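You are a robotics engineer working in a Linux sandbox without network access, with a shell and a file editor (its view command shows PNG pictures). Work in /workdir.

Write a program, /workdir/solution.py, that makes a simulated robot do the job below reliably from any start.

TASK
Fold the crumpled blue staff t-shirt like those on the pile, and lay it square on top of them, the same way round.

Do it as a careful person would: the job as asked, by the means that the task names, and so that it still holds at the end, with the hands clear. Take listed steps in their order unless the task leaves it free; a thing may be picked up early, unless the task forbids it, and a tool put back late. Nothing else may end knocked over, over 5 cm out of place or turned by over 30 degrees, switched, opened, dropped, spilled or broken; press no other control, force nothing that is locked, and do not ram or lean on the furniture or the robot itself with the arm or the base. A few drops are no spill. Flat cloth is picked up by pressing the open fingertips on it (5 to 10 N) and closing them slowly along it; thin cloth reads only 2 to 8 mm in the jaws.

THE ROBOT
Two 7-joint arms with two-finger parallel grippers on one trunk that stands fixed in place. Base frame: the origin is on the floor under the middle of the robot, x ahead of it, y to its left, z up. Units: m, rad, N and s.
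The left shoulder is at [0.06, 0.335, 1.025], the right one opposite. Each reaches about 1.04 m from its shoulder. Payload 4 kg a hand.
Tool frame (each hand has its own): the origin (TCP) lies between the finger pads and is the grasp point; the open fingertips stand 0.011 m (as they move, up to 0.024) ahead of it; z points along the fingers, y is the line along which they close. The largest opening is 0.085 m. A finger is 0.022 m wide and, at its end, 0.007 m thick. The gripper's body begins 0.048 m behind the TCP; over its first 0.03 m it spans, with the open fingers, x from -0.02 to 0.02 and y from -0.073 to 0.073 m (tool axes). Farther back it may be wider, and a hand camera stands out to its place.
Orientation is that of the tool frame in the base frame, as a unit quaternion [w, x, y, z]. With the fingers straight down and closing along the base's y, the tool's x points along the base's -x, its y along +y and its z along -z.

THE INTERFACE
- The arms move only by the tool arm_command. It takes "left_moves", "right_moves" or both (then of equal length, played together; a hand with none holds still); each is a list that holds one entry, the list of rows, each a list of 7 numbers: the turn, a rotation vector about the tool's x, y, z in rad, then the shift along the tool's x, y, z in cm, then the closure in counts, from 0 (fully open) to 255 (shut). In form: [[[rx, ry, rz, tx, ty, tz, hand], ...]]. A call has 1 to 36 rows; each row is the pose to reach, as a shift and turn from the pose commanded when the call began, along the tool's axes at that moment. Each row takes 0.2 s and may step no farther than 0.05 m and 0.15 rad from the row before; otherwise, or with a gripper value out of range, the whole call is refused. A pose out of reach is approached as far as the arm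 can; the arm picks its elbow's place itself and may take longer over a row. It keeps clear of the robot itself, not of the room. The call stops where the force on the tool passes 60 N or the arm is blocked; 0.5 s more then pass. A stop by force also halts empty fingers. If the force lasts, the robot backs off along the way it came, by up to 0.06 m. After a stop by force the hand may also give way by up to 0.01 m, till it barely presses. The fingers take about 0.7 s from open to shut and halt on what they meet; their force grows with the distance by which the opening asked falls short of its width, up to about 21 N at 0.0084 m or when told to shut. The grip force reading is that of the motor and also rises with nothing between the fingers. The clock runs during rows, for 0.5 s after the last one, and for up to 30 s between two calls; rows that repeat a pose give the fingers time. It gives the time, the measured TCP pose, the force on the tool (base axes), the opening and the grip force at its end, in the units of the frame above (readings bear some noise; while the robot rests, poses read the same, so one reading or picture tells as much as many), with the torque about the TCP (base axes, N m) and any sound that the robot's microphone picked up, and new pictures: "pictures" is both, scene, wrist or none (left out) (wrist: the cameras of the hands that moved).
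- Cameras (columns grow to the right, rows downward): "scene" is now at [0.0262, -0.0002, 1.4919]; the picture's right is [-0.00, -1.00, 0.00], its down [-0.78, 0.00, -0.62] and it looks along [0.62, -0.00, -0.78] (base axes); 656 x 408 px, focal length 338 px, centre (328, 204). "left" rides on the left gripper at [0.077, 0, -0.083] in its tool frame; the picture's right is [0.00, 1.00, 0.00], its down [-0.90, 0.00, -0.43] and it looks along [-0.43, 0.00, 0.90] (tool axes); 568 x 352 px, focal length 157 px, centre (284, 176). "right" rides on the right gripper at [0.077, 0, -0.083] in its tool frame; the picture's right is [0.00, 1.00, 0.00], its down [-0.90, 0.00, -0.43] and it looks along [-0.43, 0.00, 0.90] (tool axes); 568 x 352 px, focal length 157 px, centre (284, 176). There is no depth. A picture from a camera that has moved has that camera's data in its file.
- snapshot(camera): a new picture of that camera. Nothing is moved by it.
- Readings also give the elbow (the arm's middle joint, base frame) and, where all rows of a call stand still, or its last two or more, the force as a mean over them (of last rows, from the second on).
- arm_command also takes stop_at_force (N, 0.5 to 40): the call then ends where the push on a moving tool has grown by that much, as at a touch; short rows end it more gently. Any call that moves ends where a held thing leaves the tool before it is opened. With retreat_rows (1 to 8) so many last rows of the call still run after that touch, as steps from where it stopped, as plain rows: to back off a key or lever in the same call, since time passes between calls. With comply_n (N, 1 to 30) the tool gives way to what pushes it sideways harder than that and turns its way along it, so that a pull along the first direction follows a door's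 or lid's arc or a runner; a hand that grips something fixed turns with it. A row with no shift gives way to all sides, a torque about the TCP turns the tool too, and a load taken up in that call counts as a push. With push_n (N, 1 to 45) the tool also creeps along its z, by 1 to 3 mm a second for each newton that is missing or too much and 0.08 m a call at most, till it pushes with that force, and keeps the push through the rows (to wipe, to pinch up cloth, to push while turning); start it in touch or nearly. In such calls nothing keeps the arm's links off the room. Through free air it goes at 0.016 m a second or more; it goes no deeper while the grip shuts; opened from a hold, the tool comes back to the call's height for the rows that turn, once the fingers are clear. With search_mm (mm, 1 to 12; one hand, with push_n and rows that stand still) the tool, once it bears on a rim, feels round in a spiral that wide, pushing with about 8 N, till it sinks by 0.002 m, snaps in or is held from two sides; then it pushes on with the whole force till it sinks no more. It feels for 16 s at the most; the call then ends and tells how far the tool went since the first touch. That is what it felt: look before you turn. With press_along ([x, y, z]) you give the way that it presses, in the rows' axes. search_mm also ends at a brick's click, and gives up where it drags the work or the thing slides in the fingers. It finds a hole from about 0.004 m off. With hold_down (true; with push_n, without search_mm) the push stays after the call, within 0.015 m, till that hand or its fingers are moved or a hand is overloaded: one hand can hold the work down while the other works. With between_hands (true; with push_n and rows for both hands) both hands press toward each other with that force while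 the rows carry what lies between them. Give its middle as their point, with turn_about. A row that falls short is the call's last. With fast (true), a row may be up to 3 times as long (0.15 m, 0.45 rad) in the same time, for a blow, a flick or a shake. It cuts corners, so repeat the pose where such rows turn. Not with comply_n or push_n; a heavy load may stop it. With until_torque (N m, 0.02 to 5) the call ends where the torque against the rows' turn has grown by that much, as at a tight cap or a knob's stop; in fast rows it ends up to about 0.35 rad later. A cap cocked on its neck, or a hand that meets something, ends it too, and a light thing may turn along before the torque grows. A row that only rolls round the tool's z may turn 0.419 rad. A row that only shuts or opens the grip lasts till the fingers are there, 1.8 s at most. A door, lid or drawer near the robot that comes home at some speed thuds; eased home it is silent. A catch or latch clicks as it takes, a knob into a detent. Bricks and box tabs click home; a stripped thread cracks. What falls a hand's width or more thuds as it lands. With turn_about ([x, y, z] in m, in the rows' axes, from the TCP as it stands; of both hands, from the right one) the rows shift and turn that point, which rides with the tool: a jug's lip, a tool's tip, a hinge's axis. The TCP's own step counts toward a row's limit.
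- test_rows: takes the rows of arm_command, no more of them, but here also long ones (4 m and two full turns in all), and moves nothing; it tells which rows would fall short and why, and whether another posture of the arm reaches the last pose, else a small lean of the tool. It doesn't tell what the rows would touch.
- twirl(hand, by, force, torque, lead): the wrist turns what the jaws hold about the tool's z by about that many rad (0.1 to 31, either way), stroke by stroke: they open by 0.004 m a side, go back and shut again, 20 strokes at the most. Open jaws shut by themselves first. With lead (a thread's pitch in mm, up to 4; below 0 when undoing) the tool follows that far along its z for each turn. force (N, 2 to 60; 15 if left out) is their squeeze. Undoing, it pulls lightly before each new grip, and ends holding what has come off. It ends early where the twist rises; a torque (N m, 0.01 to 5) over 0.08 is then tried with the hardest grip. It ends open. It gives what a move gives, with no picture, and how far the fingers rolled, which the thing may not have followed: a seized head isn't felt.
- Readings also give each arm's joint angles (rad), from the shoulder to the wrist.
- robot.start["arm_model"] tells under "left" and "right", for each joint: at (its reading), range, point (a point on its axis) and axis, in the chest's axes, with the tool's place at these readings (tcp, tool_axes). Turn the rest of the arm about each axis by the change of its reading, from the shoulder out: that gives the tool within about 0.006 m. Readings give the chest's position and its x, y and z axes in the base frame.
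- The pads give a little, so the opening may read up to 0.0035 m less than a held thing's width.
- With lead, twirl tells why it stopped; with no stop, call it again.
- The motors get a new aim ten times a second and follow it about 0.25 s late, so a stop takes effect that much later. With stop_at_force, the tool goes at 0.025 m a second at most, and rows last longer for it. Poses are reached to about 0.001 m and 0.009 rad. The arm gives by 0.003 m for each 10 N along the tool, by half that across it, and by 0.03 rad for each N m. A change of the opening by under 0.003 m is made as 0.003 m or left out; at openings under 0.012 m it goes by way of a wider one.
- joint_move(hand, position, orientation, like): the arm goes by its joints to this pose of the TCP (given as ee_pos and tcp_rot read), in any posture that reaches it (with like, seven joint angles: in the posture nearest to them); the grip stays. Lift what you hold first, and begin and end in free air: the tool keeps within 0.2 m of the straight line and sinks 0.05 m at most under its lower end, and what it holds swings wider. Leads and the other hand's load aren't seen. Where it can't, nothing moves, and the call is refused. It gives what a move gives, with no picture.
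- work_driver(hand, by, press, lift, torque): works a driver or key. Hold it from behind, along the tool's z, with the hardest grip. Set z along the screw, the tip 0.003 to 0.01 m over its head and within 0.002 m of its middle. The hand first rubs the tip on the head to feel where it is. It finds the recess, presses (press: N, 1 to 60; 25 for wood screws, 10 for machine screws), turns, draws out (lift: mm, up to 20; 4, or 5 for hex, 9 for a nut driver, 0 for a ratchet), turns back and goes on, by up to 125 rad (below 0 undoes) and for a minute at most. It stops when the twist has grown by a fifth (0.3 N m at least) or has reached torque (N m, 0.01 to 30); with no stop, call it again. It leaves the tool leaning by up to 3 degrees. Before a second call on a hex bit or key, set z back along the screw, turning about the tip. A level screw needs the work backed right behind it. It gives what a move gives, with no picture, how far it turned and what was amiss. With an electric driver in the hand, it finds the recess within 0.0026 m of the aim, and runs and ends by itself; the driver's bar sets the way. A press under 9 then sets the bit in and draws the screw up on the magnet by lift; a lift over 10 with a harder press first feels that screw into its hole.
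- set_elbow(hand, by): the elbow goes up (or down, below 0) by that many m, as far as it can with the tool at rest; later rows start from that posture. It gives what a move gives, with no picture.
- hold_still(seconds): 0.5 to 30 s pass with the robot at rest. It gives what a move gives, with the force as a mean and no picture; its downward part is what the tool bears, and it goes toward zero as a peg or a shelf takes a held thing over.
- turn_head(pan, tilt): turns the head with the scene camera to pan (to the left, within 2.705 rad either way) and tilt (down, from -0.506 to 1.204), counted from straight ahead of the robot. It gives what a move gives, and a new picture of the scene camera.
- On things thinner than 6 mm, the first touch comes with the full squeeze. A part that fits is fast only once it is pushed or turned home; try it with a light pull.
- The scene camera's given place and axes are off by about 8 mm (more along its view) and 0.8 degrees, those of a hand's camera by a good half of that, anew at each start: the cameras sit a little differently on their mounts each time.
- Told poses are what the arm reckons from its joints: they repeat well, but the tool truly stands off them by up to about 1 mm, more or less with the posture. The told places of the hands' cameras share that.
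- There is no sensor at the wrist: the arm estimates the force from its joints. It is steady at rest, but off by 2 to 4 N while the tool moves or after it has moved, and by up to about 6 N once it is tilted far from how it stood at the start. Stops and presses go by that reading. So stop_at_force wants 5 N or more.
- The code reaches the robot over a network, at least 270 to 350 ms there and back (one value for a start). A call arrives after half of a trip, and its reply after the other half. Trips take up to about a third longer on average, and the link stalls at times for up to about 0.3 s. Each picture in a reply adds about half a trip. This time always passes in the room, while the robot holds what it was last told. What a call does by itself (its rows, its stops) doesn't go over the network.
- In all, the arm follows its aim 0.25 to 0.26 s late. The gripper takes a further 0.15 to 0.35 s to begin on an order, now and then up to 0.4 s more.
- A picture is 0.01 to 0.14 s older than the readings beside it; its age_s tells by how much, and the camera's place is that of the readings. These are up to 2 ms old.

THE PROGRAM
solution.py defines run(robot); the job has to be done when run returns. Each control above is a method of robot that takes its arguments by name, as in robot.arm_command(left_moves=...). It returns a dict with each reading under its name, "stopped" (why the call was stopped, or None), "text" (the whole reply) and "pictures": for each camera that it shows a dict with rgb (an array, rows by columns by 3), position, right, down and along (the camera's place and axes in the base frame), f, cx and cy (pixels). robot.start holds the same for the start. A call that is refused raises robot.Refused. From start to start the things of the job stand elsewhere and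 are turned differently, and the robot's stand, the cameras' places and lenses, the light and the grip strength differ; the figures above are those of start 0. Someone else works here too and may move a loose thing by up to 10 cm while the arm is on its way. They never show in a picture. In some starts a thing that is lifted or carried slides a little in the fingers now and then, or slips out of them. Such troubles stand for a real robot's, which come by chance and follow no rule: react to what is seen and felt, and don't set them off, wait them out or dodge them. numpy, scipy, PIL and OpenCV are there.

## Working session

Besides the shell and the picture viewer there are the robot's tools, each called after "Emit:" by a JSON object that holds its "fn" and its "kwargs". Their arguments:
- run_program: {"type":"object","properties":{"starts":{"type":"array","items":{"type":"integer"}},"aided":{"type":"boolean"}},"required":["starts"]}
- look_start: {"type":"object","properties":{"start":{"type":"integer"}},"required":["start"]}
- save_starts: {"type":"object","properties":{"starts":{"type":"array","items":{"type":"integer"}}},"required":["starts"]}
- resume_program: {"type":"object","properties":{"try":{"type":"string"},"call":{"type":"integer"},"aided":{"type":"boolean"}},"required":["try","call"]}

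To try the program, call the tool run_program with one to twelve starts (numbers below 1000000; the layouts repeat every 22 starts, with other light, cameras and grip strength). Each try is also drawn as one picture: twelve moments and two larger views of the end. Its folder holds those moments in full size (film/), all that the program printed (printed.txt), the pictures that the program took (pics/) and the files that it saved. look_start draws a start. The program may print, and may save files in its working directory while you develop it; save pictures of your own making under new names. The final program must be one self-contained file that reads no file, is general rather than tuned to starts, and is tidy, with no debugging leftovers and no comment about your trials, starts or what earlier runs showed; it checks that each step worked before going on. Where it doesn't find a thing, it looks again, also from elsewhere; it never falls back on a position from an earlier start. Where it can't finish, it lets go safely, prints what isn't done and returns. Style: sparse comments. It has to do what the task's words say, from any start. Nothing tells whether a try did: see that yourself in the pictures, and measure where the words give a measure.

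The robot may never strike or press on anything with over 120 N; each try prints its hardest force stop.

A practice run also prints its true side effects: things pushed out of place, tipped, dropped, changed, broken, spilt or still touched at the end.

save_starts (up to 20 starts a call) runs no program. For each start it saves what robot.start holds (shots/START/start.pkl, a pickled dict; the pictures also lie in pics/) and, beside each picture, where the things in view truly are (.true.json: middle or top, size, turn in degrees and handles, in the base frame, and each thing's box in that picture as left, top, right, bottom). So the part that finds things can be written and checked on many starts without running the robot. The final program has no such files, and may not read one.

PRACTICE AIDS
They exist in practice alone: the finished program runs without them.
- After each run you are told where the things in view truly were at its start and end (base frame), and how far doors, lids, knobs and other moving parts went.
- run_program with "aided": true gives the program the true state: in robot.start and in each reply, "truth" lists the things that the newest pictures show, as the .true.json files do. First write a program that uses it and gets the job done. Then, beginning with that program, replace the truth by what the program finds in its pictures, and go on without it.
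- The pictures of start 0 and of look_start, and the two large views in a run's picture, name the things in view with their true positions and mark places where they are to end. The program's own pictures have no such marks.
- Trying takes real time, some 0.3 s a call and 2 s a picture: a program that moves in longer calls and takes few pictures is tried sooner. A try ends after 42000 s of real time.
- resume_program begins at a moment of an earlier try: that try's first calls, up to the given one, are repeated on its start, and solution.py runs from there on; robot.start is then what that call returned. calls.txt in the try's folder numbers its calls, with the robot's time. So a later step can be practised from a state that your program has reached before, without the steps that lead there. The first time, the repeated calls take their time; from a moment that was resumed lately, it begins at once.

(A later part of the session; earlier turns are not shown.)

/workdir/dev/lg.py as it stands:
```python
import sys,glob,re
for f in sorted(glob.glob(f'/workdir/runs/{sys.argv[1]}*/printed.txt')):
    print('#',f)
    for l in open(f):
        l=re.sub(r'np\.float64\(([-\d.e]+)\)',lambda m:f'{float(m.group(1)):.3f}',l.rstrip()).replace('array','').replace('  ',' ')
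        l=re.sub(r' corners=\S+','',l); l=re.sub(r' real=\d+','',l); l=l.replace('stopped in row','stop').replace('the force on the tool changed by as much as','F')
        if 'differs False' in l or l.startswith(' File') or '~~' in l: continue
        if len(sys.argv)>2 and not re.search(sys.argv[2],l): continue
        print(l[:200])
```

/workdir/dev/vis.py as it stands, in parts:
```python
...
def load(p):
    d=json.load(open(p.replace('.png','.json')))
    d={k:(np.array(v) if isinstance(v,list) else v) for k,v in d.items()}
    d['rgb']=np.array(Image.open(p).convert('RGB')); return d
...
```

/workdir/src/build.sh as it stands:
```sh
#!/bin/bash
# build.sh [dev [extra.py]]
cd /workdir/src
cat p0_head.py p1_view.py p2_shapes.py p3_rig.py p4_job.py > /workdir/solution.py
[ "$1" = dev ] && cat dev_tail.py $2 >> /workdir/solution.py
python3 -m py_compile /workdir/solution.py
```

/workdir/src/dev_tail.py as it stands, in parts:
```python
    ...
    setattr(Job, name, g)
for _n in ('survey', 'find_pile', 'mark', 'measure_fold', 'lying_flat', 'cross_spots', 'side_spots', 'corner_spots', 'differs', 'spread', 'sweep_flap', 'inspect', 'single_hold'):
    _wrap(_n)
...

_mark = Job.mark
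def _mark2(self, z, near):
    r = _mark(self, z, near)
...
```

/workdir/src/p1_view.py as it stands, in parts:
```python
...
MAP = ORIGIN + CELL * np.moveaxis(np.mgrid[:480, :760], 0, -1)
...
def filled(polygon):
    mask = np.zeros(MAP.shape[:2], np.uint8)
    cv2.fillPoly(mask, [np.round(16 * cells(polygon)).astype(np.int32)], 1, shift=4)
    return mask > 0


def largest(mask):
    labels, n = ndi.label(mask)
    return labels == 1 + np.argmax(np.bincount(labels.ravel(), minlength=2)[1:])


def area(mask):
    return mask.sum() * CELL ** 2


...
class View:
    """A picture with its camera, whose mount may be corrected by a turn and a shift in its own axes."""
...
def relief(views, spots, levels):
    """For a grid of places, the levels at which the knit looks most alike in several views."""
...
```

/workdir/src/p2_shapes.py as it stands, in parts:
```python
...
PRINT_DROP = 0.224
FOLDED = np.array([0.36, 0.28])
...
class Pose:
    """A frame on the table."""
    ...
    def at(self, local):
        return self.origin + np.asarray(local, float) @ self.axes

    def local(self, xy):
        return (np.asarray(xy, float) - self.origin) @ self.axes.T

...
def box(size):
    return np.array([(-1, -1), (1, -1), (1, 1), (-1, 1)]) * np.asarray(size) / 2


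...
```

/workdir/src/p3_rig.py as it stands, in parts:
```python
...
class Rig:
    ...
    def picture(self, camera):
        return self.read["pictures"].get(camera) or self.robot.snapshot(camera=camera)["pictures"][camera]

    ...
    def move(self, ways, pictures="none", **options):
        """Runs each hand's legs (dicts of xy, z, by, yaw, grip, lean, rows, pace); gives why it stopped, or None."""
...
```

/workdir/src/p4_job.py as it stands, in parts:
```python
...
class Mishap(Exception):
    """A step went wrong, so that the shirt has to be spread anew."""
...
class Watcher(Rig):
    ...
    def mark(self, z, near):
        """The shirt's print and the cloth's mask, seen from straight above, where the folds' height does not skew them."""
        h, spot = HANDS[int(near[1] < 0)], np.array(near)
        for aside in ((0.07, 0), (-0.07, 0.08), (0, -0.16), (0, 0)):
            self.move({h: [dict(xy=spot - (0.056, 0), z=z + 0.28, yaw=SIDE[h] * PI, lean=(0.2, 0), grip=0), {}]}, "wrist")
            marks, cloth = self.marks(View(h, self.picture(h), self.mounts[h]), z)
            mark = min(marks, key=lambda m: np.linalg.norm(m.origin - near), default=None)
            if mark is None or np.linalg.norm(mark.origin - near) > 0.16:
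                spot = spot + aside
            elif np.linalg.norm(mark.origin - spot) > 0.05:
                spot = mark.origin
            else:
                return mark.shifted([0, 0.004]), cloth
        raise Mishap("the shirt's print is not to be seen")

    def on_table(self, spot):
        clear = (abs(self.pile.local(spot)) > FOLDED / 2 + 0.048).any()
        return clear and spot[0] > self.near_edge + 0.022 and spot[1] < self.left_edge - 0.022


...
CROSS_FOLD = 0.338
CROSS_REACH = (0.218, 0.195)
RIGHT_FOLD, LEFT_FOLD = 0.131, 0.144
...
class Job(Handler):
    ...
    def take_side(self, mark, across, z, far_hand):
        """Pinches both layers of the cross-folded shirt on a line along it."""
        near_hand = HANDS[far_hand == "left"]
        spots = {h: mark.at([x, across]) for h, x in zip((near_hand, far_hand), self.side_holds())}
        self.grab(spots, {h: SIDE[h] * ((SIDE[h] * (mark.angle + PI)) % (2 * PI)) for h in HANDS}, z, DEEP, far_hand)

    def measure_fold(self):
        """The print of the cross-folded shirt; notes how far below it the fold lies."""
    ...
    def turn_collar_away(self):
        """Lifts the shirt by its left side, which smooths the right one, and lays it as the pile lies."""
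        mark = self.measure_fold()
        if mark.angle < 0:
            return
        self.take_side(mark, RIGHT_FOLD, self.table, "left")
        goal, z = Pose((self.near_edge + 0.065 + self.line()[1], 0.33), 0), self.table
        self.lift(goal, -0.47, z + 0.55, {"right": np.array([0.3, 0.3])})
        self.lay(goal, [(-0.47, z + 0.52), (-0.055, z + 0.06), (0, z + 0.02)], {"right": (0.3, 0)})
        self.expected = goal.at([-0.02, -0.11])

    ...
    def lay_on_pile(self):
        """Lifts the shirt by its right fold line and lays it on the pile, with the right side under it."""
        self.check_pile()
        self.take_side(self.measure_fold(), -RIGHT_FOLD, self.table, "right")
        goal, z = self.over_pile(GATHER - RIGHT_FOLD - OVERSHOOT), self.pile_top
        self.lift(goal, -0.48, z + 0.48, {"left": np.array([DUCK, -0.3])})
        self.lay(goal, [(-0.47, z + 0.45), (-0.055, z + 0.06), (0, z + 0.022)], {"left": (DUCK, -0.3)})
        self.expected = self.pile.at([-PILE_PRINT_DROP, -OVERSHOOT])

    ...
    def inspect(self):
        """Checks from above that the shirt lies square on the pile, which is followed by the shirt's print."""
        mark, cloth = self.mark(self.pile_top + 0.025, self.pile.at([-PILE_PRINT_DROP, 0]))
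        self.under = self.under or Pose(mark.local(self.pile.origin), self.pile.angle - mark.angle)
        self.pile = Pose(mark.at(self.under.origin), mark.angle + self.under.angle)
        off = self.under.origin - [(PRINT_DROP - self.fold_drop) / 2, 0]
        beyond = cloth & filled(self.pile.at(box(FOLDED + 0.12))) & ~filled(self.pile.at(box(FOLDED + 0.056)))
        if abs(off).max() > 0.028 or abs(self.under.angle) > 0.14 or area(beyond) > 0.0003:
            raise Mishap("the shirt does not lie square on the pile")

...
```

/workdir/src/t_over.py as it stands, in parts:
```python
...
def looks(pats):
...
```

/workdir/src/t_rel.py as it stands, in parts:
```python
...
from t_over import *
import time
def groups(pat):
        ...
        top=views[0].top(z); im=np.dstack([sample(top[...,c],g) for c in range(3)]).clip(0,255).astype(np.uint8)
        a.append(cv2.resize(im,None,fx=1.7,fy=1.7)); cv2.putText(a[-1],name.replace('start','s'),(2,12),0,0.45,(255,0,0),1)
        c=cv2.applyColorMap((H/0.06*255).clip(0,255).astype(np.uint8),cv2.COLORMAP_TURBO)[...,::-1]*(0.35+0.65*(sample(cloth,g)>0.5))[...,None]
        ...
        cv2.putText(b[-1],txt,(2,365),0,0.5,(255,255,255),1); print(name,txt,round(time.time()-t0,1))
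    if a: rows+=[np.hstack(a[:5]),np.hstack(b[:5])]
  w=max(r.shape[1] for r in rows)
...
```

View /workdir/pics/t.png

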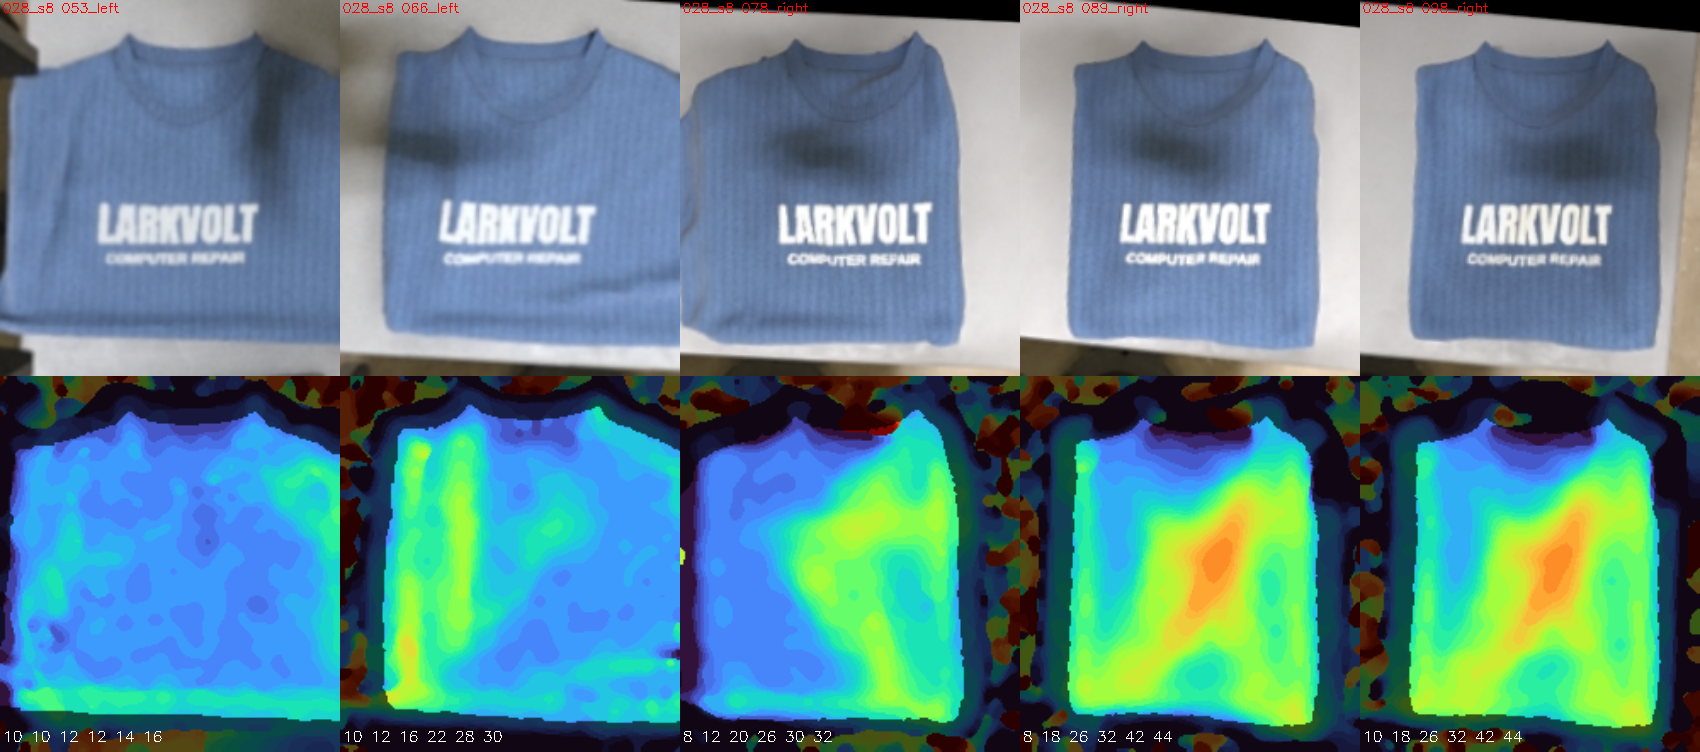

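```bash
cd /workdir/src
python3 - <<'EOF'
s=open('p4_job.py').read()
s=s.replace('''            marks, cloth = self.marks(View(h, self.picture(h), self.mounts[h]), z)
''','''            self.above = View(h, self.picture(h), self.mounts[h])
            marks, cloth = self.marks(self.above, z)
''')
s=s.replace('''    def on_table(self, spot):
''','''    def check_smooth(self, mark, base, across, limit):
        """Takes more pictures round the one from above, and limits how high a band along the shirt stands."""
        h, views = self.above.name, [self.above]
        middle = self.at[h][:2] + 0.03 * mark.axes[0]
        for aside in ((0.02, 0.075), (0.085, -0.02), (-0.035, -0.06)):
            self.move({h: [dict(xy=middle + aside), {}]}, "wrist")
            views.append(View(h, self.picture(h), self.mounts[h]))
        spots = mark.at(np.moveaxis(np.mgrid[-0.09:0.17:0.002, across[0]:across[1]:0.002], 0, -1))
        height = np.percentile(relief(views, spots, base + np.arange(0, 0.07, 0.002)), 98) - base
        if height > limit:
            raise Mishap(f"the shirt has wrinkles, {height:.3f} m high")
        return height

    def on_table(self, spot):
''')
s=s.replace('''        self.take_side(mark, RIGHT_FOLD, self.table, "left")
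''','''        self.check_smooth(mark, self.table, (0, 0.15), 0.027)
        self.take_side(mark, RIGHT_FOLD, self.table, "left")
''')
s=s.replace('''        self.take_side(self.measure_fold(), -RIGHT_FOLD, self.table, "right")
''','''        mark = self.measure_fold()
        self.check_smooth(mark, self.table, (-0.15, -0.04), 0.031)
        self.take_side(mark, -RIGHT_FOLD, self.table, "right")
''')
s=s.replace('''        self.under = self.under or Pose(mark.local(self.pile.origin), self.pile.angle - mark.angle)
        self.pile = Pose(mark.at(self.under.origin), mark.angle + self.under.angle)
        off = self.under.origin - [(PRINT_DROP - self.fold_drop) / 2, 0]
        beyond = cloth & filled(self.pile.at(box(FOLDED + 0.12))) & ~filled(self.pile.at(box(FOLDED + 0.056)))
        if abs(off).max() > 0.028 or abs(self.under.angle) > 0.14 or area(beyond) > 0.0003:
''','''        if self.under is None:
            self.under = Pose(mark.local(self.pile.origin), self.pile.angle - mark.angle)
            self.check_smooth(mark, self.pile_top, (-0.11, 0.11), 0.053)
        self.pile = Pose(mark.at(self.under.origin), mark.angle + self.under.angle)
        off = self.under.origin - [(PRINT_DROP - self.fold_drop) / 2, 0]
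        beyond = cloth & filled(self.pile.at(box(FOLDED + 0.12))) & ~filled(self.pile.at(box(FOLDED + 0.05)))
        if abs(off).max() > 0.024 or abs(self.under.angle) > 0.11 or area(beyond) > 0.0003:
''')
open('p4_job.py','w').write(s)
s=open('dev_tail.py').read()
s=s[:s.index('\n_mark = Job.mark')]
s=s.replace("'inspect', 'single_hold'","'inspect', 'single_hold', 'check_smooth'")
s+='''
_fls = Job.take_side
def _fls2(self, mark, across, z, far):
    if z > self.table + 0.02: self.check_smooth(mark, z, (-0.11, 0.14), 1)
    _fls(self, mark, across, z, far)
Job.take_side = _fls2
'''
open('dev_tail.py','w').write(s)
EOF
cat > t_insp.py <<'EOF'
from t_over import *
for pat in sys.argv[1:]:
  for run in sorted(glob.glob(f'/workdir/runs/{pat}*')):
    fs=sorted(glob.glob(run+'/state_*.pkl'),key=lambda f:float(f.split('state_')[-1][:-4]))
    if not fs: continue
    Ss=[pickle.load(open(f,'rb')) for f in fs]; S=[S for S in Ss if abs(S['pile'][1][1]+0.19)<0.03 and 'fold_drop' in S]
    if not S: continue
    S=S[1 if len(S)>1 else 0]; pile=Pose(*S['pile'][1:]); fd=S['fold_drop']
    for name,v,z,mark,cloth in looks([os.path.basename(run)]):
        if z>0.8 and abs(mark.origin[1]-pile.origin[1])<0.025:
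            under=Pose(mark.local(pile.origin),pile.angle-mark.angle); off=under.origin-[(PRINT_DROP-fd)/2,0]
            pts=pile.local(MAP[largest(cloth&filled(pile.at(box(FOLDED+0.16))))])
            print(name,off,round(np.degrees(under.angle),1),'ext',pts.min(0),pts.max(0),[round(1e4*area(cloth&filled(pile.at(box(FOLDED+0.12)))&~filled(pile.at(box(FOLDED+m)))),1) for m in (0,0.01,0.02,0.03,0.04,0.05)])
EOF
python3 t_insp.py 023 025 028; python3 - <<'EOF'
import pickle
for s in (4,7,9,10,1,3): 
    d=pickle.load(open(f'/workdir/shots/{s}/start.pkl','rb')); print(s,d['left_ee_pos'])
EOF
```

```text
023_start0 092_right [-0.002 -0.001] -2.4 ext [-0.177 -0.147] [0.173 0.135] [np.float64(9.8), np.float64(1.4), np.float64(0.0), np.float64(0.0), np.float64(0.0), np.float64(0.0)]
023_start5 081_right [-0.003 -0.004] 1.5 ext [-0.177 -0.149] [0.173 0.154] [np.float64(29.8), np.float64(10.5), np.float64(2.1), np.float64(0.0), np.float64(0.0), np.float64(0.0)]
025_start2 086_right [-0.001  0.001] -0.3 ext [-0.192 -0.152] [0.162 0.139] [np.float64(24.6), np.float64(5.6), np.float64(0.4), np.float64(0.0), np.float64(0.0), np.float64(0.0)]
025_start8 075_right [-0.004  0.004] -2.0 ext [-0.191 -0.148] [0.183 0.152] [np.float64(23.1), np.float64(5.2), np.float64(0.1), np.float64(0.0), np.float64(0.0), np.float64(0.0)]
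028_start8 089_right [0.001 0.001] -0.9 ext [-0.186 -0.153] [0.175 0.141] [np.float64(27.3), np.float64(9.7), np.float64(1.8), np.float64(0.0), np.float64(0.0), np.float64(0.0)]
028_start8 090_right [0.002 0.003] -0.4 ext [-0.186 -0.151] [0.177 0.141] [np.float64(23.2), np.float64(6.0), np.float64(0.2), np.float64(0.0), np.float64(0.0), np.float64(0.0)]
028_start8 091_right [0.004 0.001] -0.3 ext [-0.185 -0.154] [0.178 0.141] [np.float64(32.9), np.float64(11.7), np.float64(3.0), np.float64(0.0), np.float64(0.0), np.float64(0.0)]
028_start8 092_right [0.001 0.001] -1.0 ext [-0.186 -0.155] [0.175 0.141] [np.float64(34.2), np.float64(14.8), np.float64(4.2), np.float64(0.0), np.float64(0.0), np.float64(0.0)]
4 [0.4947, 0.2246, 1.0666]
7 [0.4311, 0.1594, 1.0661]
9 [0.4149, 0.1983, 1.0786]
10 [0.5045, 0.202, 1.0456]
1 [0.4855, 0.2454, 0.9993]
3 [0.4115, 0.205, 1.0907]
```

```bash
cd /workdir/src; cat > extra.py <<'EOF'

_run = run
def run(robot):
    global CROSS_FOLD, CROSS_REACH
    a = abs(robot.start['left_ee_pos'][0] - 0.4947) < 0.002
    print('variant', a)
    keep, cs, n = (CROSS_FOLD, CROSS_REACH), Job.check_smooth, [0]
    if a: CROSS_REACH = (0.18, 0.195)
    else: CROSS_FOLD = 0.319
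    def forced(self, mark, base, across, limit):
        global CROSS_FOLD, CROSS_REACH
        last = n[0] == 0 and (a or 0.05 < limit < 0.1)
        if last:
            n[0] = 1; CROSS_FOLD, CROSS_REACH = keep
            cs(self, mark, base, across, 1)
            raise Mishap('forced')
        return cs(self, mark, base, across, limit if n[0] else 1)
    Job.check_smooth = forced
    _run(robot)
EOF
./build.sh dev extra.py; timeout 500 python3 t_mock.py 0 all 2>&1 | tail -8
```

```text
  File "/workdir/solution.py", line 970, in turn_collar_away
    self.check_smooth(mark, self.table, (0, 0.15), 0.027)
    ~~~~~~~~~~~~~~~~~^^^^^^^^^^^^^^^^^^^^^^^^^^^^^^^^^^^^
  File "/workdir/solution.py", line 1118, in g
    r = f(self, *a, **k)
  File "/workdir/solution.py", line 639, in check_smooth
    raise Mishap(f"the shirt has wrinkles, {height:.3f} m high")
solution.Mishap: the shirt has wrinkles, 0.052 m high
```

```bash
cd /workdir/src; cat t_mock.py | head -70; grep -c . ../solution.py; wc -l ../solution.py
```

```text
"""Dry run on saved pictures: checks the code paths and the rows' limits."""
import sys,pickle,os; sys.path.insert(0,'/workdir/dev'); sys.path.insert(0,'/workdir')
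from vis import load
from mock import Mock
import numpy as np
os.makedirs('/tmp/mock',exist_ok=True); os.chdir('/tmp/mock')
import solution as S
S.DEV_PICS=False
s=int(sys.argv[1]); R='/workdir/runs/'
class M(Mock):
    def __init__(m,i):
        super().__init__(i); m.w=0; m.scene=load(f'{R}018_start{i}/pics/006_scene.png'); m.next=[R+f+'.png' for f in ('017_start3/pics/014_scene','flat')]; m.r['stopped']=None; m.r.pop('truth')
    def arm_command(m,**k):
        r=super().arm_command(**k); r['stopped']=None; r['pictures']={'scene':m.scene}
        if k.get('pictures')=='wrist':
            r['pictures']={h:load(f'{R}018_start{s}/pics/00{2+m.w%2}_{h}.png') for h in ('left','right')}; m.w+=1
        return r
    def turn_head(m,**k): return dict(m.r,pictures={'scene':load(f'{R}018_start{s}/pics/001_scene.png')})
m=M(s); job=S.Job(m); job.home,job.covered=None,False
job.survey(); job.tried=[]
if len(sys.argv)>2:
    job.spread_once()
    for f in ('017_start3/pics/014_scene','017_start0/pics/014_scene','006_start0/pics/013_scene','007_start0/pics/027_scene'):
        print('#########',f); m.scene=load(R+f+'.png'); job.see(m.scene); job.tried=[]; job.spread_once()
    S.TWO_LAYERS=0.001
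    job.fold_across(S.Pose([0.73,0.42],np.pi/2)); job.fold_drop=0.135
    job.slide_pile(S.Pose((0.71,-0.19),0.02)); job.pile=S.Pose([0.71,-0.19],0.02); job.swept=False; job.sweep_flap(S.Pose([0.75,0.42],np.pi/2),(S.MAP[...,0]<0.94)); print(job.mark(0.773,np.array([0.66,-0.5]))[0].origin)
    job.measure_fold=lambda:S.Pose([0.69,0.11],np.pi/2); job.turn_collar_away()
    job.measure_fold=lambda:S.Pose([0.63,0.22],0.02); job.check_pile=lambda:0; job.lay_on_pile()
    job.mark=lambda z,n:(S.Pose([0.665,-0.22],0.02),0); job.fold_left_side(); job.slide_pile(S.Pose((0.71,-0.5),0))
else:
    job.corner_spots(job.shirt())
if len(sys.argv)>2:
    print('#### uncover'); m.scene=load(R+'023_start0/pics/091_scene.png'); job.see(m.scene); job.pile=S.Pose([0.702,-0.188],0.07); job.home=S.Pose([0.71,-0.5],0.02)
    try: job.start_over()
    except S.Mishap as e: print('MISHAP',e)
    for h in ('left','right'): job.drag_out(h); job.look()
991
1185 ../solution.py
```

```bash
cd /workdir/src; sed -i 's/^S.DEV_PICS=False/S.DEV_PICS=False; S.relief=lambda v,s,l:l[:2]/' t_mock.py; timeout 500 python3 t_mock.py 0 all 2>&1 | tail -4 | cut -c1-200; cp ../solution.py ../dev/sol_029.py
```

```text
[drag_out] t=480.6 real=11  | r [0.652 0.124 0.796] e=0/0 F=[0. 0. 0.] g=65.0
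[drag_out] t=482.5 real=11  | r [0.652 0.094 0.916] e=0/0 F=[0. 0. 0.] g=65.0
[look] t=487.2 real=11  | l [0.48 0.62 1.05] e=0/0 F=[0. 0. 0.] g=65.0 | r [ 0.42 -0.68  1.05] e=0/0 F=[0. 0. 0.] g=65.0
      corners=[[0.678,-0.258,0.749],[0.667,0.298,0.783],[0.495,0.183,0.751],[0.607,-0.284,0.754]] top_z=0.801 own_corners=[[0.542,-0.045,0.742],[0.545,-0.078,0.742],[0.507,0.159,0.742],[0.59,0.282,0.7
```

Emit:
{"fn": "run_program", "kwargs": {"starts": [4,10], "aided": true}}

```text
start 4: the program ran to its end; ended at 1183 s after 310 calls; force stops 0; side effects: none; picture: runs/029_start4/film.png
truly, at the start (base frame, m): blue staff t-shirt middle [0.617, 0.06, 0.761], its own corners (two of the hem, then the upper outer ends) [[0.527, -0.037, 0.742], [0.53, -0.071, 0.742], [0.501, 0.168, 0.742], [0.589, 0.287, 0.747]], the middle of its top edge [0.718, 0.218, 0.745], 27% lying open; folded blue t-shirt middle [0.71, -0.504, 0.769], turned -89.0 degrees
truly, at the end (base frame, m): blue staff t-shirt middle [0.711, -0.497, 0.792], its own corners (two of the hem, then the upper outer ends) [[0.854, -0.435, 0.781], [0.851, -0.525, 0.781], [0.735, -0.465, 0.78], [0.783, -0.508, 0.781]], the middle of its top edge [0.884, -0.472, 0.781], 28% lying open
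.4 | r [ 0.812 -0.27   1.011] e=14/12 F=[-3.  2. -2.] g=7.3
[lay] t=1141.9 real=9204  | l [ 0.559 -0.132  0.839] e=2/13 F=[ 2.  1. -0.] g=6.4 | r [ 0.797 -0.107  0.84 ] e=1/5 F=[-1.  0. -1.] g=7.3
[lay] t=1143.4 real=9231  | l [ 0.554 -0.082  0.806] e=2/3 F=[ 2. -0.  1.] g=6.7 | r [ 0.792 -0.057  0.805] e=2/6 F=[-3.  0. -2.] g=7.3
[look] t=1149.2 real=9273  | l [0.482 0.62  1.05 ] e=2/6 F=[-1.  0. -0.] g=41.7 | r [ 0.421 -0.68   1.048] e=2/8 F=[-0.  1. -0.] g=42.0
      corners=[[0.875,-0.278,0.785],[0.828,-0.007,0.789],[0.518,-0.08,0.802],[0.56,-0.309,0.82]] top_z=0.845 own_corners=[[0.838,-0.109,0.781],[0.84,-0.198,0.781],[0.721,-0.144,0.78],[0.771,-0.185,0.781]] lies_open=0.28 neck=[0.869,-0.144,0.781]
[mark] t=1153.6 real=9275  | r [ 0.598 -0.19   1.084] e=1/4 F=[-1.  1.  0.] g=85.1
  == mark (array([ 0.672, -0.154]), np.float64(8.3)) 
[check_smooth] t=1155.5 real=9277  | r [ 0.648 -0.11   1.083] e=2/3 F=[ 0.  0. -2.] g=85.1
[check_smooth] t=1158.0 real=9278  | r [ 0.713 -0.205  1.084] e=1/4 F=[-2. -0. -3.] g=85.1
[check_smooth] t=1159.9 real=9279  | r [ 0.593 -0.245  1.083] e=2/5 F=[-2.  2. -2.] g=85.1
Attempt 4 failed: the shirt has wrinkles, 0.060 m high
Not done: the shirt does not lie neatly folded on the pile.
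[recover] t=1164.3 real=9282  | l [0.482 0.619 1.05 ] e=2/6 F=[-2.  1.  1.] g=65.5 | r [ 0.421 -0.68   1.048] e=2/8 F=[ 1.  1. -1.] g=65.2
[look] t=1165.5 real=9283  | l [0.48 0.62 1.05] e=0/6 F=[-1. -0. -0.] g=65.5 | r [ 0.421 -0.68   1.048] e=2/8 F=[ 1.  1. -1.] g=65.2
      corners=[[0.875,-0.278,0.785],[0.828,-0.007,0.789],[0.518,-0.08,0.802],[0.56,-0.309,0.82]] top_z=0.845 own_corners=[[0.838,-0.109,0.781],[0.84,-0.198,0.781],[0.721,-0.144,0.78],[0.771,-0.185,0.781]] lies_open=0.28 neck=[0.869,-0.144,0.781]
[slide_pile] t=1170.2 real=9286  | r [0.687 0.004 0.859] e=1/5 F=[-0.  1. -2.] g=83.2
  == differs False 
[slide_pile] t=1172.1 real=9287  | r [0.688 0.003 0.765] e=2/9 F=[-1.  1. -1.] g=83.2
[slide_pile] t=1173.5 real=9289  | r [0.688 0.004 0.744] e=4/5 F=[-1.  3.  4.] g=84.0
[slide_pile] t=1178.1 real=9346  | r [ 0.705 -0.356  0.738] e=3/9 F=[0. 4. 4.] g=84.3
[look] t=1182.7 real=9375  | l [0.48  0.621 1.05 ] e=1/6 F=[1. 0. 0.] g=65.5 | r [ 0.42  -0.683  1.046] e=5/6 F=[1. 2. 1.] g=83.2
      corners=[[0.882,-0.606,0.785],[0.847,-0.332,0.78],[0.536,-0.389,0.802],[0.566,-0.621,0.82]] top_z=0.845 own_corners=[[0.854,-0.435,0.781],[0.851,-0.525,0.781],[0.735,-0.465,0.78],[0.783,-0.508,0.781]] lies_open=0.28 neck=[0.884,-0.472,0.781]

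start 10: the program ran to its end; ended at 916 s after 236 calls; force stops 0; side effects: none; picture: runs/029_start10/film.png
truly, at the start (base frame, m): blue staff t-shirt middle [0.67, 0.052, 0.761], its own corners (two of the hem, then the upper outer ends) [[0.589, -0.052, 0.742], [0.594, -0.086, 0.742], [0.546, 0.15, 0.742], [0.624, 0.276, 0.747]], the middle of its top edge [0.757, 0.217, 0.745], 27% lying open; folded blue t-shirt middle [0.71, -0.504, 0.769], turned -89.0 degrees; folded blue t-shirt middle [0.716, -0.512, 0.749], turned -91.0 degrees
truly, at the end (base frame, m): blue staff t-shirt middle [0.71, -0.492, 0.791], its own corners (two of the hem, then the upper outer ends) [[0.863, -0.468, 0.784], [0.864, -0.589, 0.781], [0.745, -0.476, 0.78], [0.748, -0.537, 0.784]], the middle of its top edge [0.879, -0.458, 0.786], 29% lying open
 -2.  1.] g=6.5
[lay] t=878.1 real=7076  | l [ 0.557 -0.125  0.841] e=2/5 F=[-0. -1. -1.] g=4.3 | r [ 0.805 -0.108  0.839] e=1/3 F=[ 2. -2.  3.] g=6.5
[lay] t=879.6 real=7111  | l [ 0.554 -0.076  0.808] e=3/3 F=[ 1. -2.  3.] g=4.3 | r [ 0.801 -0.059  0.807] e=2/6 F=[-0. -2.  4.] g=6.8
[look] t=884.9 real=7153  | l [0.482 0.62  1.051] e=2/8 F=[-1.  0. -0.] g=41.2 | r [ 0.42  -0.68   1.048] e=2/5 F=[ 1. -1.  3.] g=41.6
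      corners=[[0.873,-0.317,0.79],[0.85,-0.024,0.792],[0.54,-0.06,0.787],[0.563,-0.329,0.793]] top_z=0.834 own_corners=[[0.854,-0.15,0.784],[0.862,-0.271,0.781],[0.737,-0.164,0.78],[0.743,-0.225,0.784]] lies_open=0.28 neck=[0.869,-0.139,0.786]
[mark] t=888.5 real=7156  | r [ 0.6   -0.187  1.084] e=1/3 F=[-1. -3.  4.] g=85.1
  == mark (array([ 0.664, -0.16 ]), np.float64(4.2)) 
[check_smooth] t=890.2 real=7158  | r [ 0.65  -0.11   1.084] e=1/3 F=[ 1. -1.  3.] g=85.1
[check_smooth] t=892.0 real=7159  | r [ 0.715 -0.205  1.084] e=1/3 F=[ 1. -1.  3.] g=85.1
[check_smooth] t=894.0 real=7160  | r [ 0.594 -0.245  1.084] e=1/0 F=[ 1. -1.  1.] g=85.1
  == check_smooth 0.040000000000000036 
Attempt 4 failed: the shirt does not lie square on the pile
Not done: the shirt does not lie neatly folded on the pile.
[recover] t=897.7 real=7163  | l [0.48  0.62  1.051] e=1/7 F=[-0.  0. -1.] g=65.2 | r [ 0.42  -0.68   1.048] e=2/9 F=[ 0. -1.  2.] g=65.2
[look] t=899.0 real=7164  | l [0.48  0.62  1.051] e=1/9 F=[-0.  0. -1.] g=65.2 | r [ 0.42  -0.679  1.048] e=2/8 F=[ 0. -2.  2.] g=65.2
      corners=[[0.873,-0.317,0.79],[0.85,-0.024,0.792],[0.54,-0.06,0.787],[0.563,-0.329,0.793]] top_z=0.834 own_corners=[[0.854,-0.15,0.784],[0.862,-0.271,0.781],[0.737,-0.164,0.78],[0.743,-0.225,0.784]] lies_open=0.28 neck=[0.869,-0.139,0.786]
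[slide_pile] t=903.5 real=7168  | r [0.693 0.005 0.86 ] e=1/7 F=[ 1. -2.  3.] g=83.2
  == differs False 
[slide_pile] t=905.5 real=7169  | r [0.694 0.006 0.766] e=1/3 F=[-2. -2.  1.] g=83.2
[slide_pile] t=906.9 real=7170  | r [0.694 0.006 0.745] e=6/10 F=[-2. -3. 10.] g=84.4
[slide_pile] t=911.6 real=7247  | r [ 0.706 -0.355  0.738] e=4/16 F=[-0.  2.  9.] g=85.7
[look] t=915.5 real=7284  | l [0.48  0.62  1.051] e=1/7 F=[ 1.  1. -0.] g=65.2 | r [ 0.419 -0.679  1.051] e=2/10 F=[-0. -1.  2.] g=83.2
      corners=[[0.873,-0.635,0.79],[0.865,-0.342,0.791],[0.554,-0.362,0.786],[0.563,-0.632,0.792]] top_z=0.834 own_corners=[[0.863,-0.468,0.784],[0.864,-0.589,0.781],[0.745,-0.476,0.78],[0.748,-0.537,0.784]] lies_open=0.29 neck=[0.879,-0.458,0.786]
```

```bash
cd /workdir; python3 dev/lg.py 029 'Attempt|==|variant|Done|Not done' | grep -v -E 'None$|find_pile|== mark' | cut -c1-170
```

```text
# /workdir/runs/029_start10/printed.txt
variant False
 == survey None (0.741, 0.781, 0.483, 0.512)
 == corner_spots ({'left': ([0.626, 0.256]), 'right': ([ 0.613, -0.069])}, {'left': 1.531, 'right': -1.611})
 == side_spots ({'left': ([0.643, 0.288]), 'right': ([ 0.677, -0.232])}, {'left': 1.638, 'right': -1.504})
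 == lying_flat (([0.757, 0.415]), 85.900)
 == cross_spots ({'left': ([0.925, 0.041]), 'right': ([0.514, 0.071])}, {'left': 3.070, 'right': -3.214})
 == sweep_flap False
 == spread (([0.757, 0.415]), 85.900)
 == cross_spots ({'left': ([0.925, 0.041]), 'right': ([0.514, 0.071])}, {'left': 3.070, 'right': -3.214})
Attempt 1 failed: stop 16 (left hand): the arm was blocked (arm near the other arm); the commanded pose is now the measured one
 == corner_spots ({'left': ([0.657, 0.42 ]), 'right': ([ 0.576, -0.038])}, {'left': 1.394, 'right': -1.747})
 == corner_spots ({'left': ([0.702, 0.392]), 'right': ([ 0.614, -0.022])}, {'left': 1.363, 'right': -1.779})
Attempt 2 failed: stop 3 (left hand): the held thing left the tool; the commanded pose is now the measured one
 == corner_spots ({'left': ([0.588, 0.206]), 'right': ([ 0.666, -0.199])}, {'left': 1.762, 'right': -1.380})
 == side_spots ({'left': ([0.9 , 0.403]), 'right': ([ 0.58 , -0.005])}, {'left': 3.905, 'right': -2.236})
 == side_spots ({'left': ([0.522, 0.395]), 'right': ([ 0.512, -0.145])}, {'left': 1.552, 'right': -1.589})
 == lying_flat (([ 0.789, -0.276]), -86.100)
 == cross_spots ({'left': ([0.959, 0.098]), 'right': ([0.547, 0.069])}, {'left': 3.210, 'right': -3.073})
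 == sweep_flap False
 == spread (([ 0.789, -0.276]), -86.100)
 == cross_spots ({'left': ([0.959, 0.098]), 'right': ([0.547, 0.069])}, {'left': 3.210, 'right': -3.073})
 == measure_fold (([0.677, 0.271]), -91.600) 0.14400000000000002
 == measure_fold (([0.678, 0.271]), -91.600) 0.14400000000000002
 == check_smooth 0.016000000000000014
 == check_smooth 0.028000000000000025
 == check_smooth 0.03400000000000003
Attempt 3 failed: forced
 == single_hold ({'right': ([ 0.825, -0.083])}, {'right': -1.971})
 == corner_spots ({'left': ([0.77 , 0.345]), 'right': ([0.7 , 0.133])}, {'left': 1.253, 'right': -1.888})
 == corner_spots ({'left': ([0.721, 0.292]), 'right': ([ 0.629, -0.21 ])}, {'left': 1.391, 'right': -1.751})
 == side_spots ({'left': ([0.703, 0.255]), 'right': ([ 0.863, -0.255])}, {'left': 1.875, 'right': -4.067})
 == side_spots ({'left': ([0.55 , 0.407]), 'right': ([ 0.512, -0.13 ])}, {'left': 1.501, 'right': -1.640})
 == lying_flat (([ 0.759, -0.283]), -92.700)
 == side_spots ({'left': ([0.58 , 0.387]), 'right': ([ 0.52 , -0.172])}, {'left': 1.464, 'right': -1.678})
 == side_spots ({'left': ([0.552, 0.38 ]), 'right': ([ 0.518, -0.16 ])}, {'left': 1.506, 'right': -1.636})
 == lying_flat (([ 0.759, -0.27 ]), -89.600)
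 == cross_spots ({'left': ([0.951, 0.073]), 'right': ([0.538, 0.07 ])}, {'left': 3.149, 'right': -3.134})
 == sweep_flap False
 == spread (([ 0.759, -0.27 ]), -89.600)
 == cross_spots ({'left': ([0.951, 0.073]), 'right': ([0.538, 0.07 ])}, {'left': 3.149, 'right': -3.134})
 == measure_fold (([0.676, 0.284]), -91.400) 0.123
 == measure_fold (([0.677, 0.284]), -91.300) 0.123
 == check_smooth 0.020000000000000018
 == check_smooth 0.030000000000000027
 == check_smooth 0.040000000000000036
Attempt 4 failed: the shirt does not lie square on the pile
Not done: the shirt does not lie neatly folded on the pile.
# /workdir/runs/029_start4/printed.txt
variant True
 == survey None (0.741, 0.781, 0.483, 0.508)
 == corner_spots ({'left': ([0.591, 0.266]), 'right': ([ 0.551, -0.06 ])}, {'left': 1.447, 'right': -1.695})
 == side_spots ({'left': ([0.637, 0.298]), 'right': ([ 0.67 , -0.213])}, {'left': 1.634, 'right': -1.507})
 == lying_flat (([0.712, 0.407]), 93.600)
 == cross_spots ({'left': ([0.928, 0.078]), 'right': ([0.554, 0.055])}, {'left': 3.204, 'right': -3.079})
 == sweep_flap False
 == spread (([0.712, 0.407]), 93.600)
 == cross_spots ({'left': ([0.928, 0.078]), 'right': ([0.554, 0.055])}, {'left': 3.204, 'right': -3.079})
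 == measure_fold (([0.652, 0.14 ]), 89.500) 0.134
 == check_smooth 0.020000000000000018
Attempt 1 failed: forced
 == single_hold ({'left': ([0.906, 0.266])}, {'left': 2.371})
 == corner_spots ({'left': ([0.64 , 0.476]), 'right': ([0.776, 0.207])}, {'left': 2.042, 'right': -1.900})
 == corner_spots ({'left': ([0.621, 0.315]), 'right': ([ 0.582, -0.088])}, {'left': 1.474, 'right': -1.667})
 == corner_spots ({'left': ([0.815, 0.292]), 'right': ([ 0.642, -0.191])}, {'left': 4.227, 'right': -1.914})
 == corner_spots ({'left': ([0.831, 0.384]), 'right': ([ 0.694, -0.004])}, {'left': 4.231, 'right': -1.911})
 == corner_spots ({'left': ([0.51 , 0.235]), 'right': ([ 0.582, -0.146])}, {'left': 1.758, 'right': -1.383})
 == side_spots ({'left': ([0.978, 0.27 ]), 'right': ([0.518, 0.222])}, {'left': 3.103, 'right': -3.039})
 == side_spots ({'left': ([0.57 , 0.403]), 'right': ([ 0.528, -0.045])}, {'left': 1.476, 'right': -1.665})
 == side_spots ({'left': ([0.613, 0.407]), 'right': ([ 0.512, -0.083])}, {'left': 1.369, 'right': -1.772})
 == side_spots ({'left': ([0.555, 0.385]), 'right': ([ 0.52, -0.13])}, {'left': 1.503, 'right': -1.639})
Attempt 2 failed: the shirt would not lie flat
 == lying_flat (([ 0.768, -0.275]), -88.400)
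 == cross_spots ({'left': ([0.953, 0.072]), 'right': ([0.54, 0.06])}, {'left': 3.170, 'right': -3.113})
 == sweep_flap False
 == spread (([ 0.768, -0.275]), -88.400)
 == cross_spots ({'left': ([0.953, 0.072]), 'right': ([0.54, 0.06])}, {'left': 3.170, 'right': -3.113})
 == measure_fold (([0.682, 0.285]), -90.800) 0.126
 == measure_fold (([0.682, 0.285]), -90.800) 0.126
 == check_smooth 0.026000000000000023
 == check_smooth 0.030000000000000027
Attempt 3 failed: the cloth is out of reach
 == single_hold ({'right': ([ 0.82 , -0.083])}, {'right': -1.771})
 == single_hold ({'left': ([0.745, 0.269])}, {'left': 1.571})
 == corner_spots ({'left': ([0.628, 0.402]), 'right': ([0.64 , 0.126])}, {'left': 1.613, 'right': -1.529})
 == corner_spots ({'left': ([0.697, 0.318]), 'right': ([ 0.664, -0.108])}, {'left': 1.492, 'right': -1.650})
 == side_spots ({'left': ([ 0.52 , -0.107]), 'right': ([ 0.975, -0.147])}, {'left': 3.054, 'right': -3.088})
 == side_spots ({'left': ([ 0.52 , -0.107]), 'right': ([ 0.975, -0.147])}, {'left': 3.054, 'right': -3.088})
 == side_spots ({'left': ([0.505, 0.25 ]), 'right': ([ 0.54 , -0.277])}, {'left': 1.637, 'right': -1.505})
 == side_spots ({'left': ([0.557, 0.35 ]), 'right': ([ 0.578, -0.23 ])}, {'left': 1.605, 'right': -1.536})
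 == lying_flat (([0.761, 0.429]), 89.100)
 == cross_spots ({'left': ([0.951, 0.084]), 'right': ([0.538, 0.09 ])}, {'left': 3.126, 'right': -3.157})
 == sweep_flap True
 == lying_flat (([0.761, 0.428]), 89.100)
 == cross_spots ({'left': ([0.951, 0.083]), 'right': ([0.538, 0.09 ])}, {'left': 3.126, 'right': -3.157})
 == sweep_flap False
 == spread (([0.761, 0.428]), 89.100)
 == cross_spots ({'left': ([0.951, 0.083]), 'right': ([0.538, 0.09 ])}, {'left': 3.126, 'right': -3.157})
 == measure_fold (([0.653, 0.131]), 90.200) 0.126
 == check_smooth 0.018000000000000016
 == measure_fold (([0.632, 0.232]), 0.200) 0.12100000000000001
 == check_smooth 0.028000000000000025
 == check_smooth 0.030000000000000027
Attempt 4 failed: the shirt has wrinkles, 0.060 m high
Not done: the shirt does not lie neatly folded on the pile.
```

```bash
cd /workdir/src; sed -i 's/np.hstack(a\[:5\]),np.hstack(b\[:5\])/np.hstack(a),np.hstack(b)/; s/fx=1.7,fy=1.7/fx=F,fy=F/g; s/(2,365)/(2,int(215*F))/' t_rel.py; sed -i 's/^import time/import time\nF=float(os.environ.get("F",1.7))/' t_rel.py; F=1.0 python3 t_rel.py 029_start4 029_start10
```

```text
029_start4 167_left 12 14 14 16 18 20 0.3
029_start4 178_right 8 10 14 20 28 30 0.3
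029_start4 274_left 14 14 14 16 16 18 0.3
029_start4 285_left 14 16 22 26 32 36 0.3
029_start4 296_right 8 12 18 24 30 30 0.3
029_start4 313_right 12 18 22 26 48 62 0.3
029_start10 101_left 10 12 12 14 22 28 0.3
029_start10 112_right 10 12 16 22 28 28 0.3
029_start10 123_right 10 18 20 24 30 34 0.3
029_start10 215_left 12 14 14 14 18 22 0.4
029_start10 226_right 10 12 16 22 28 30 0.4
029_start10 240_right 14 20 24 28 38 40 0.4
```

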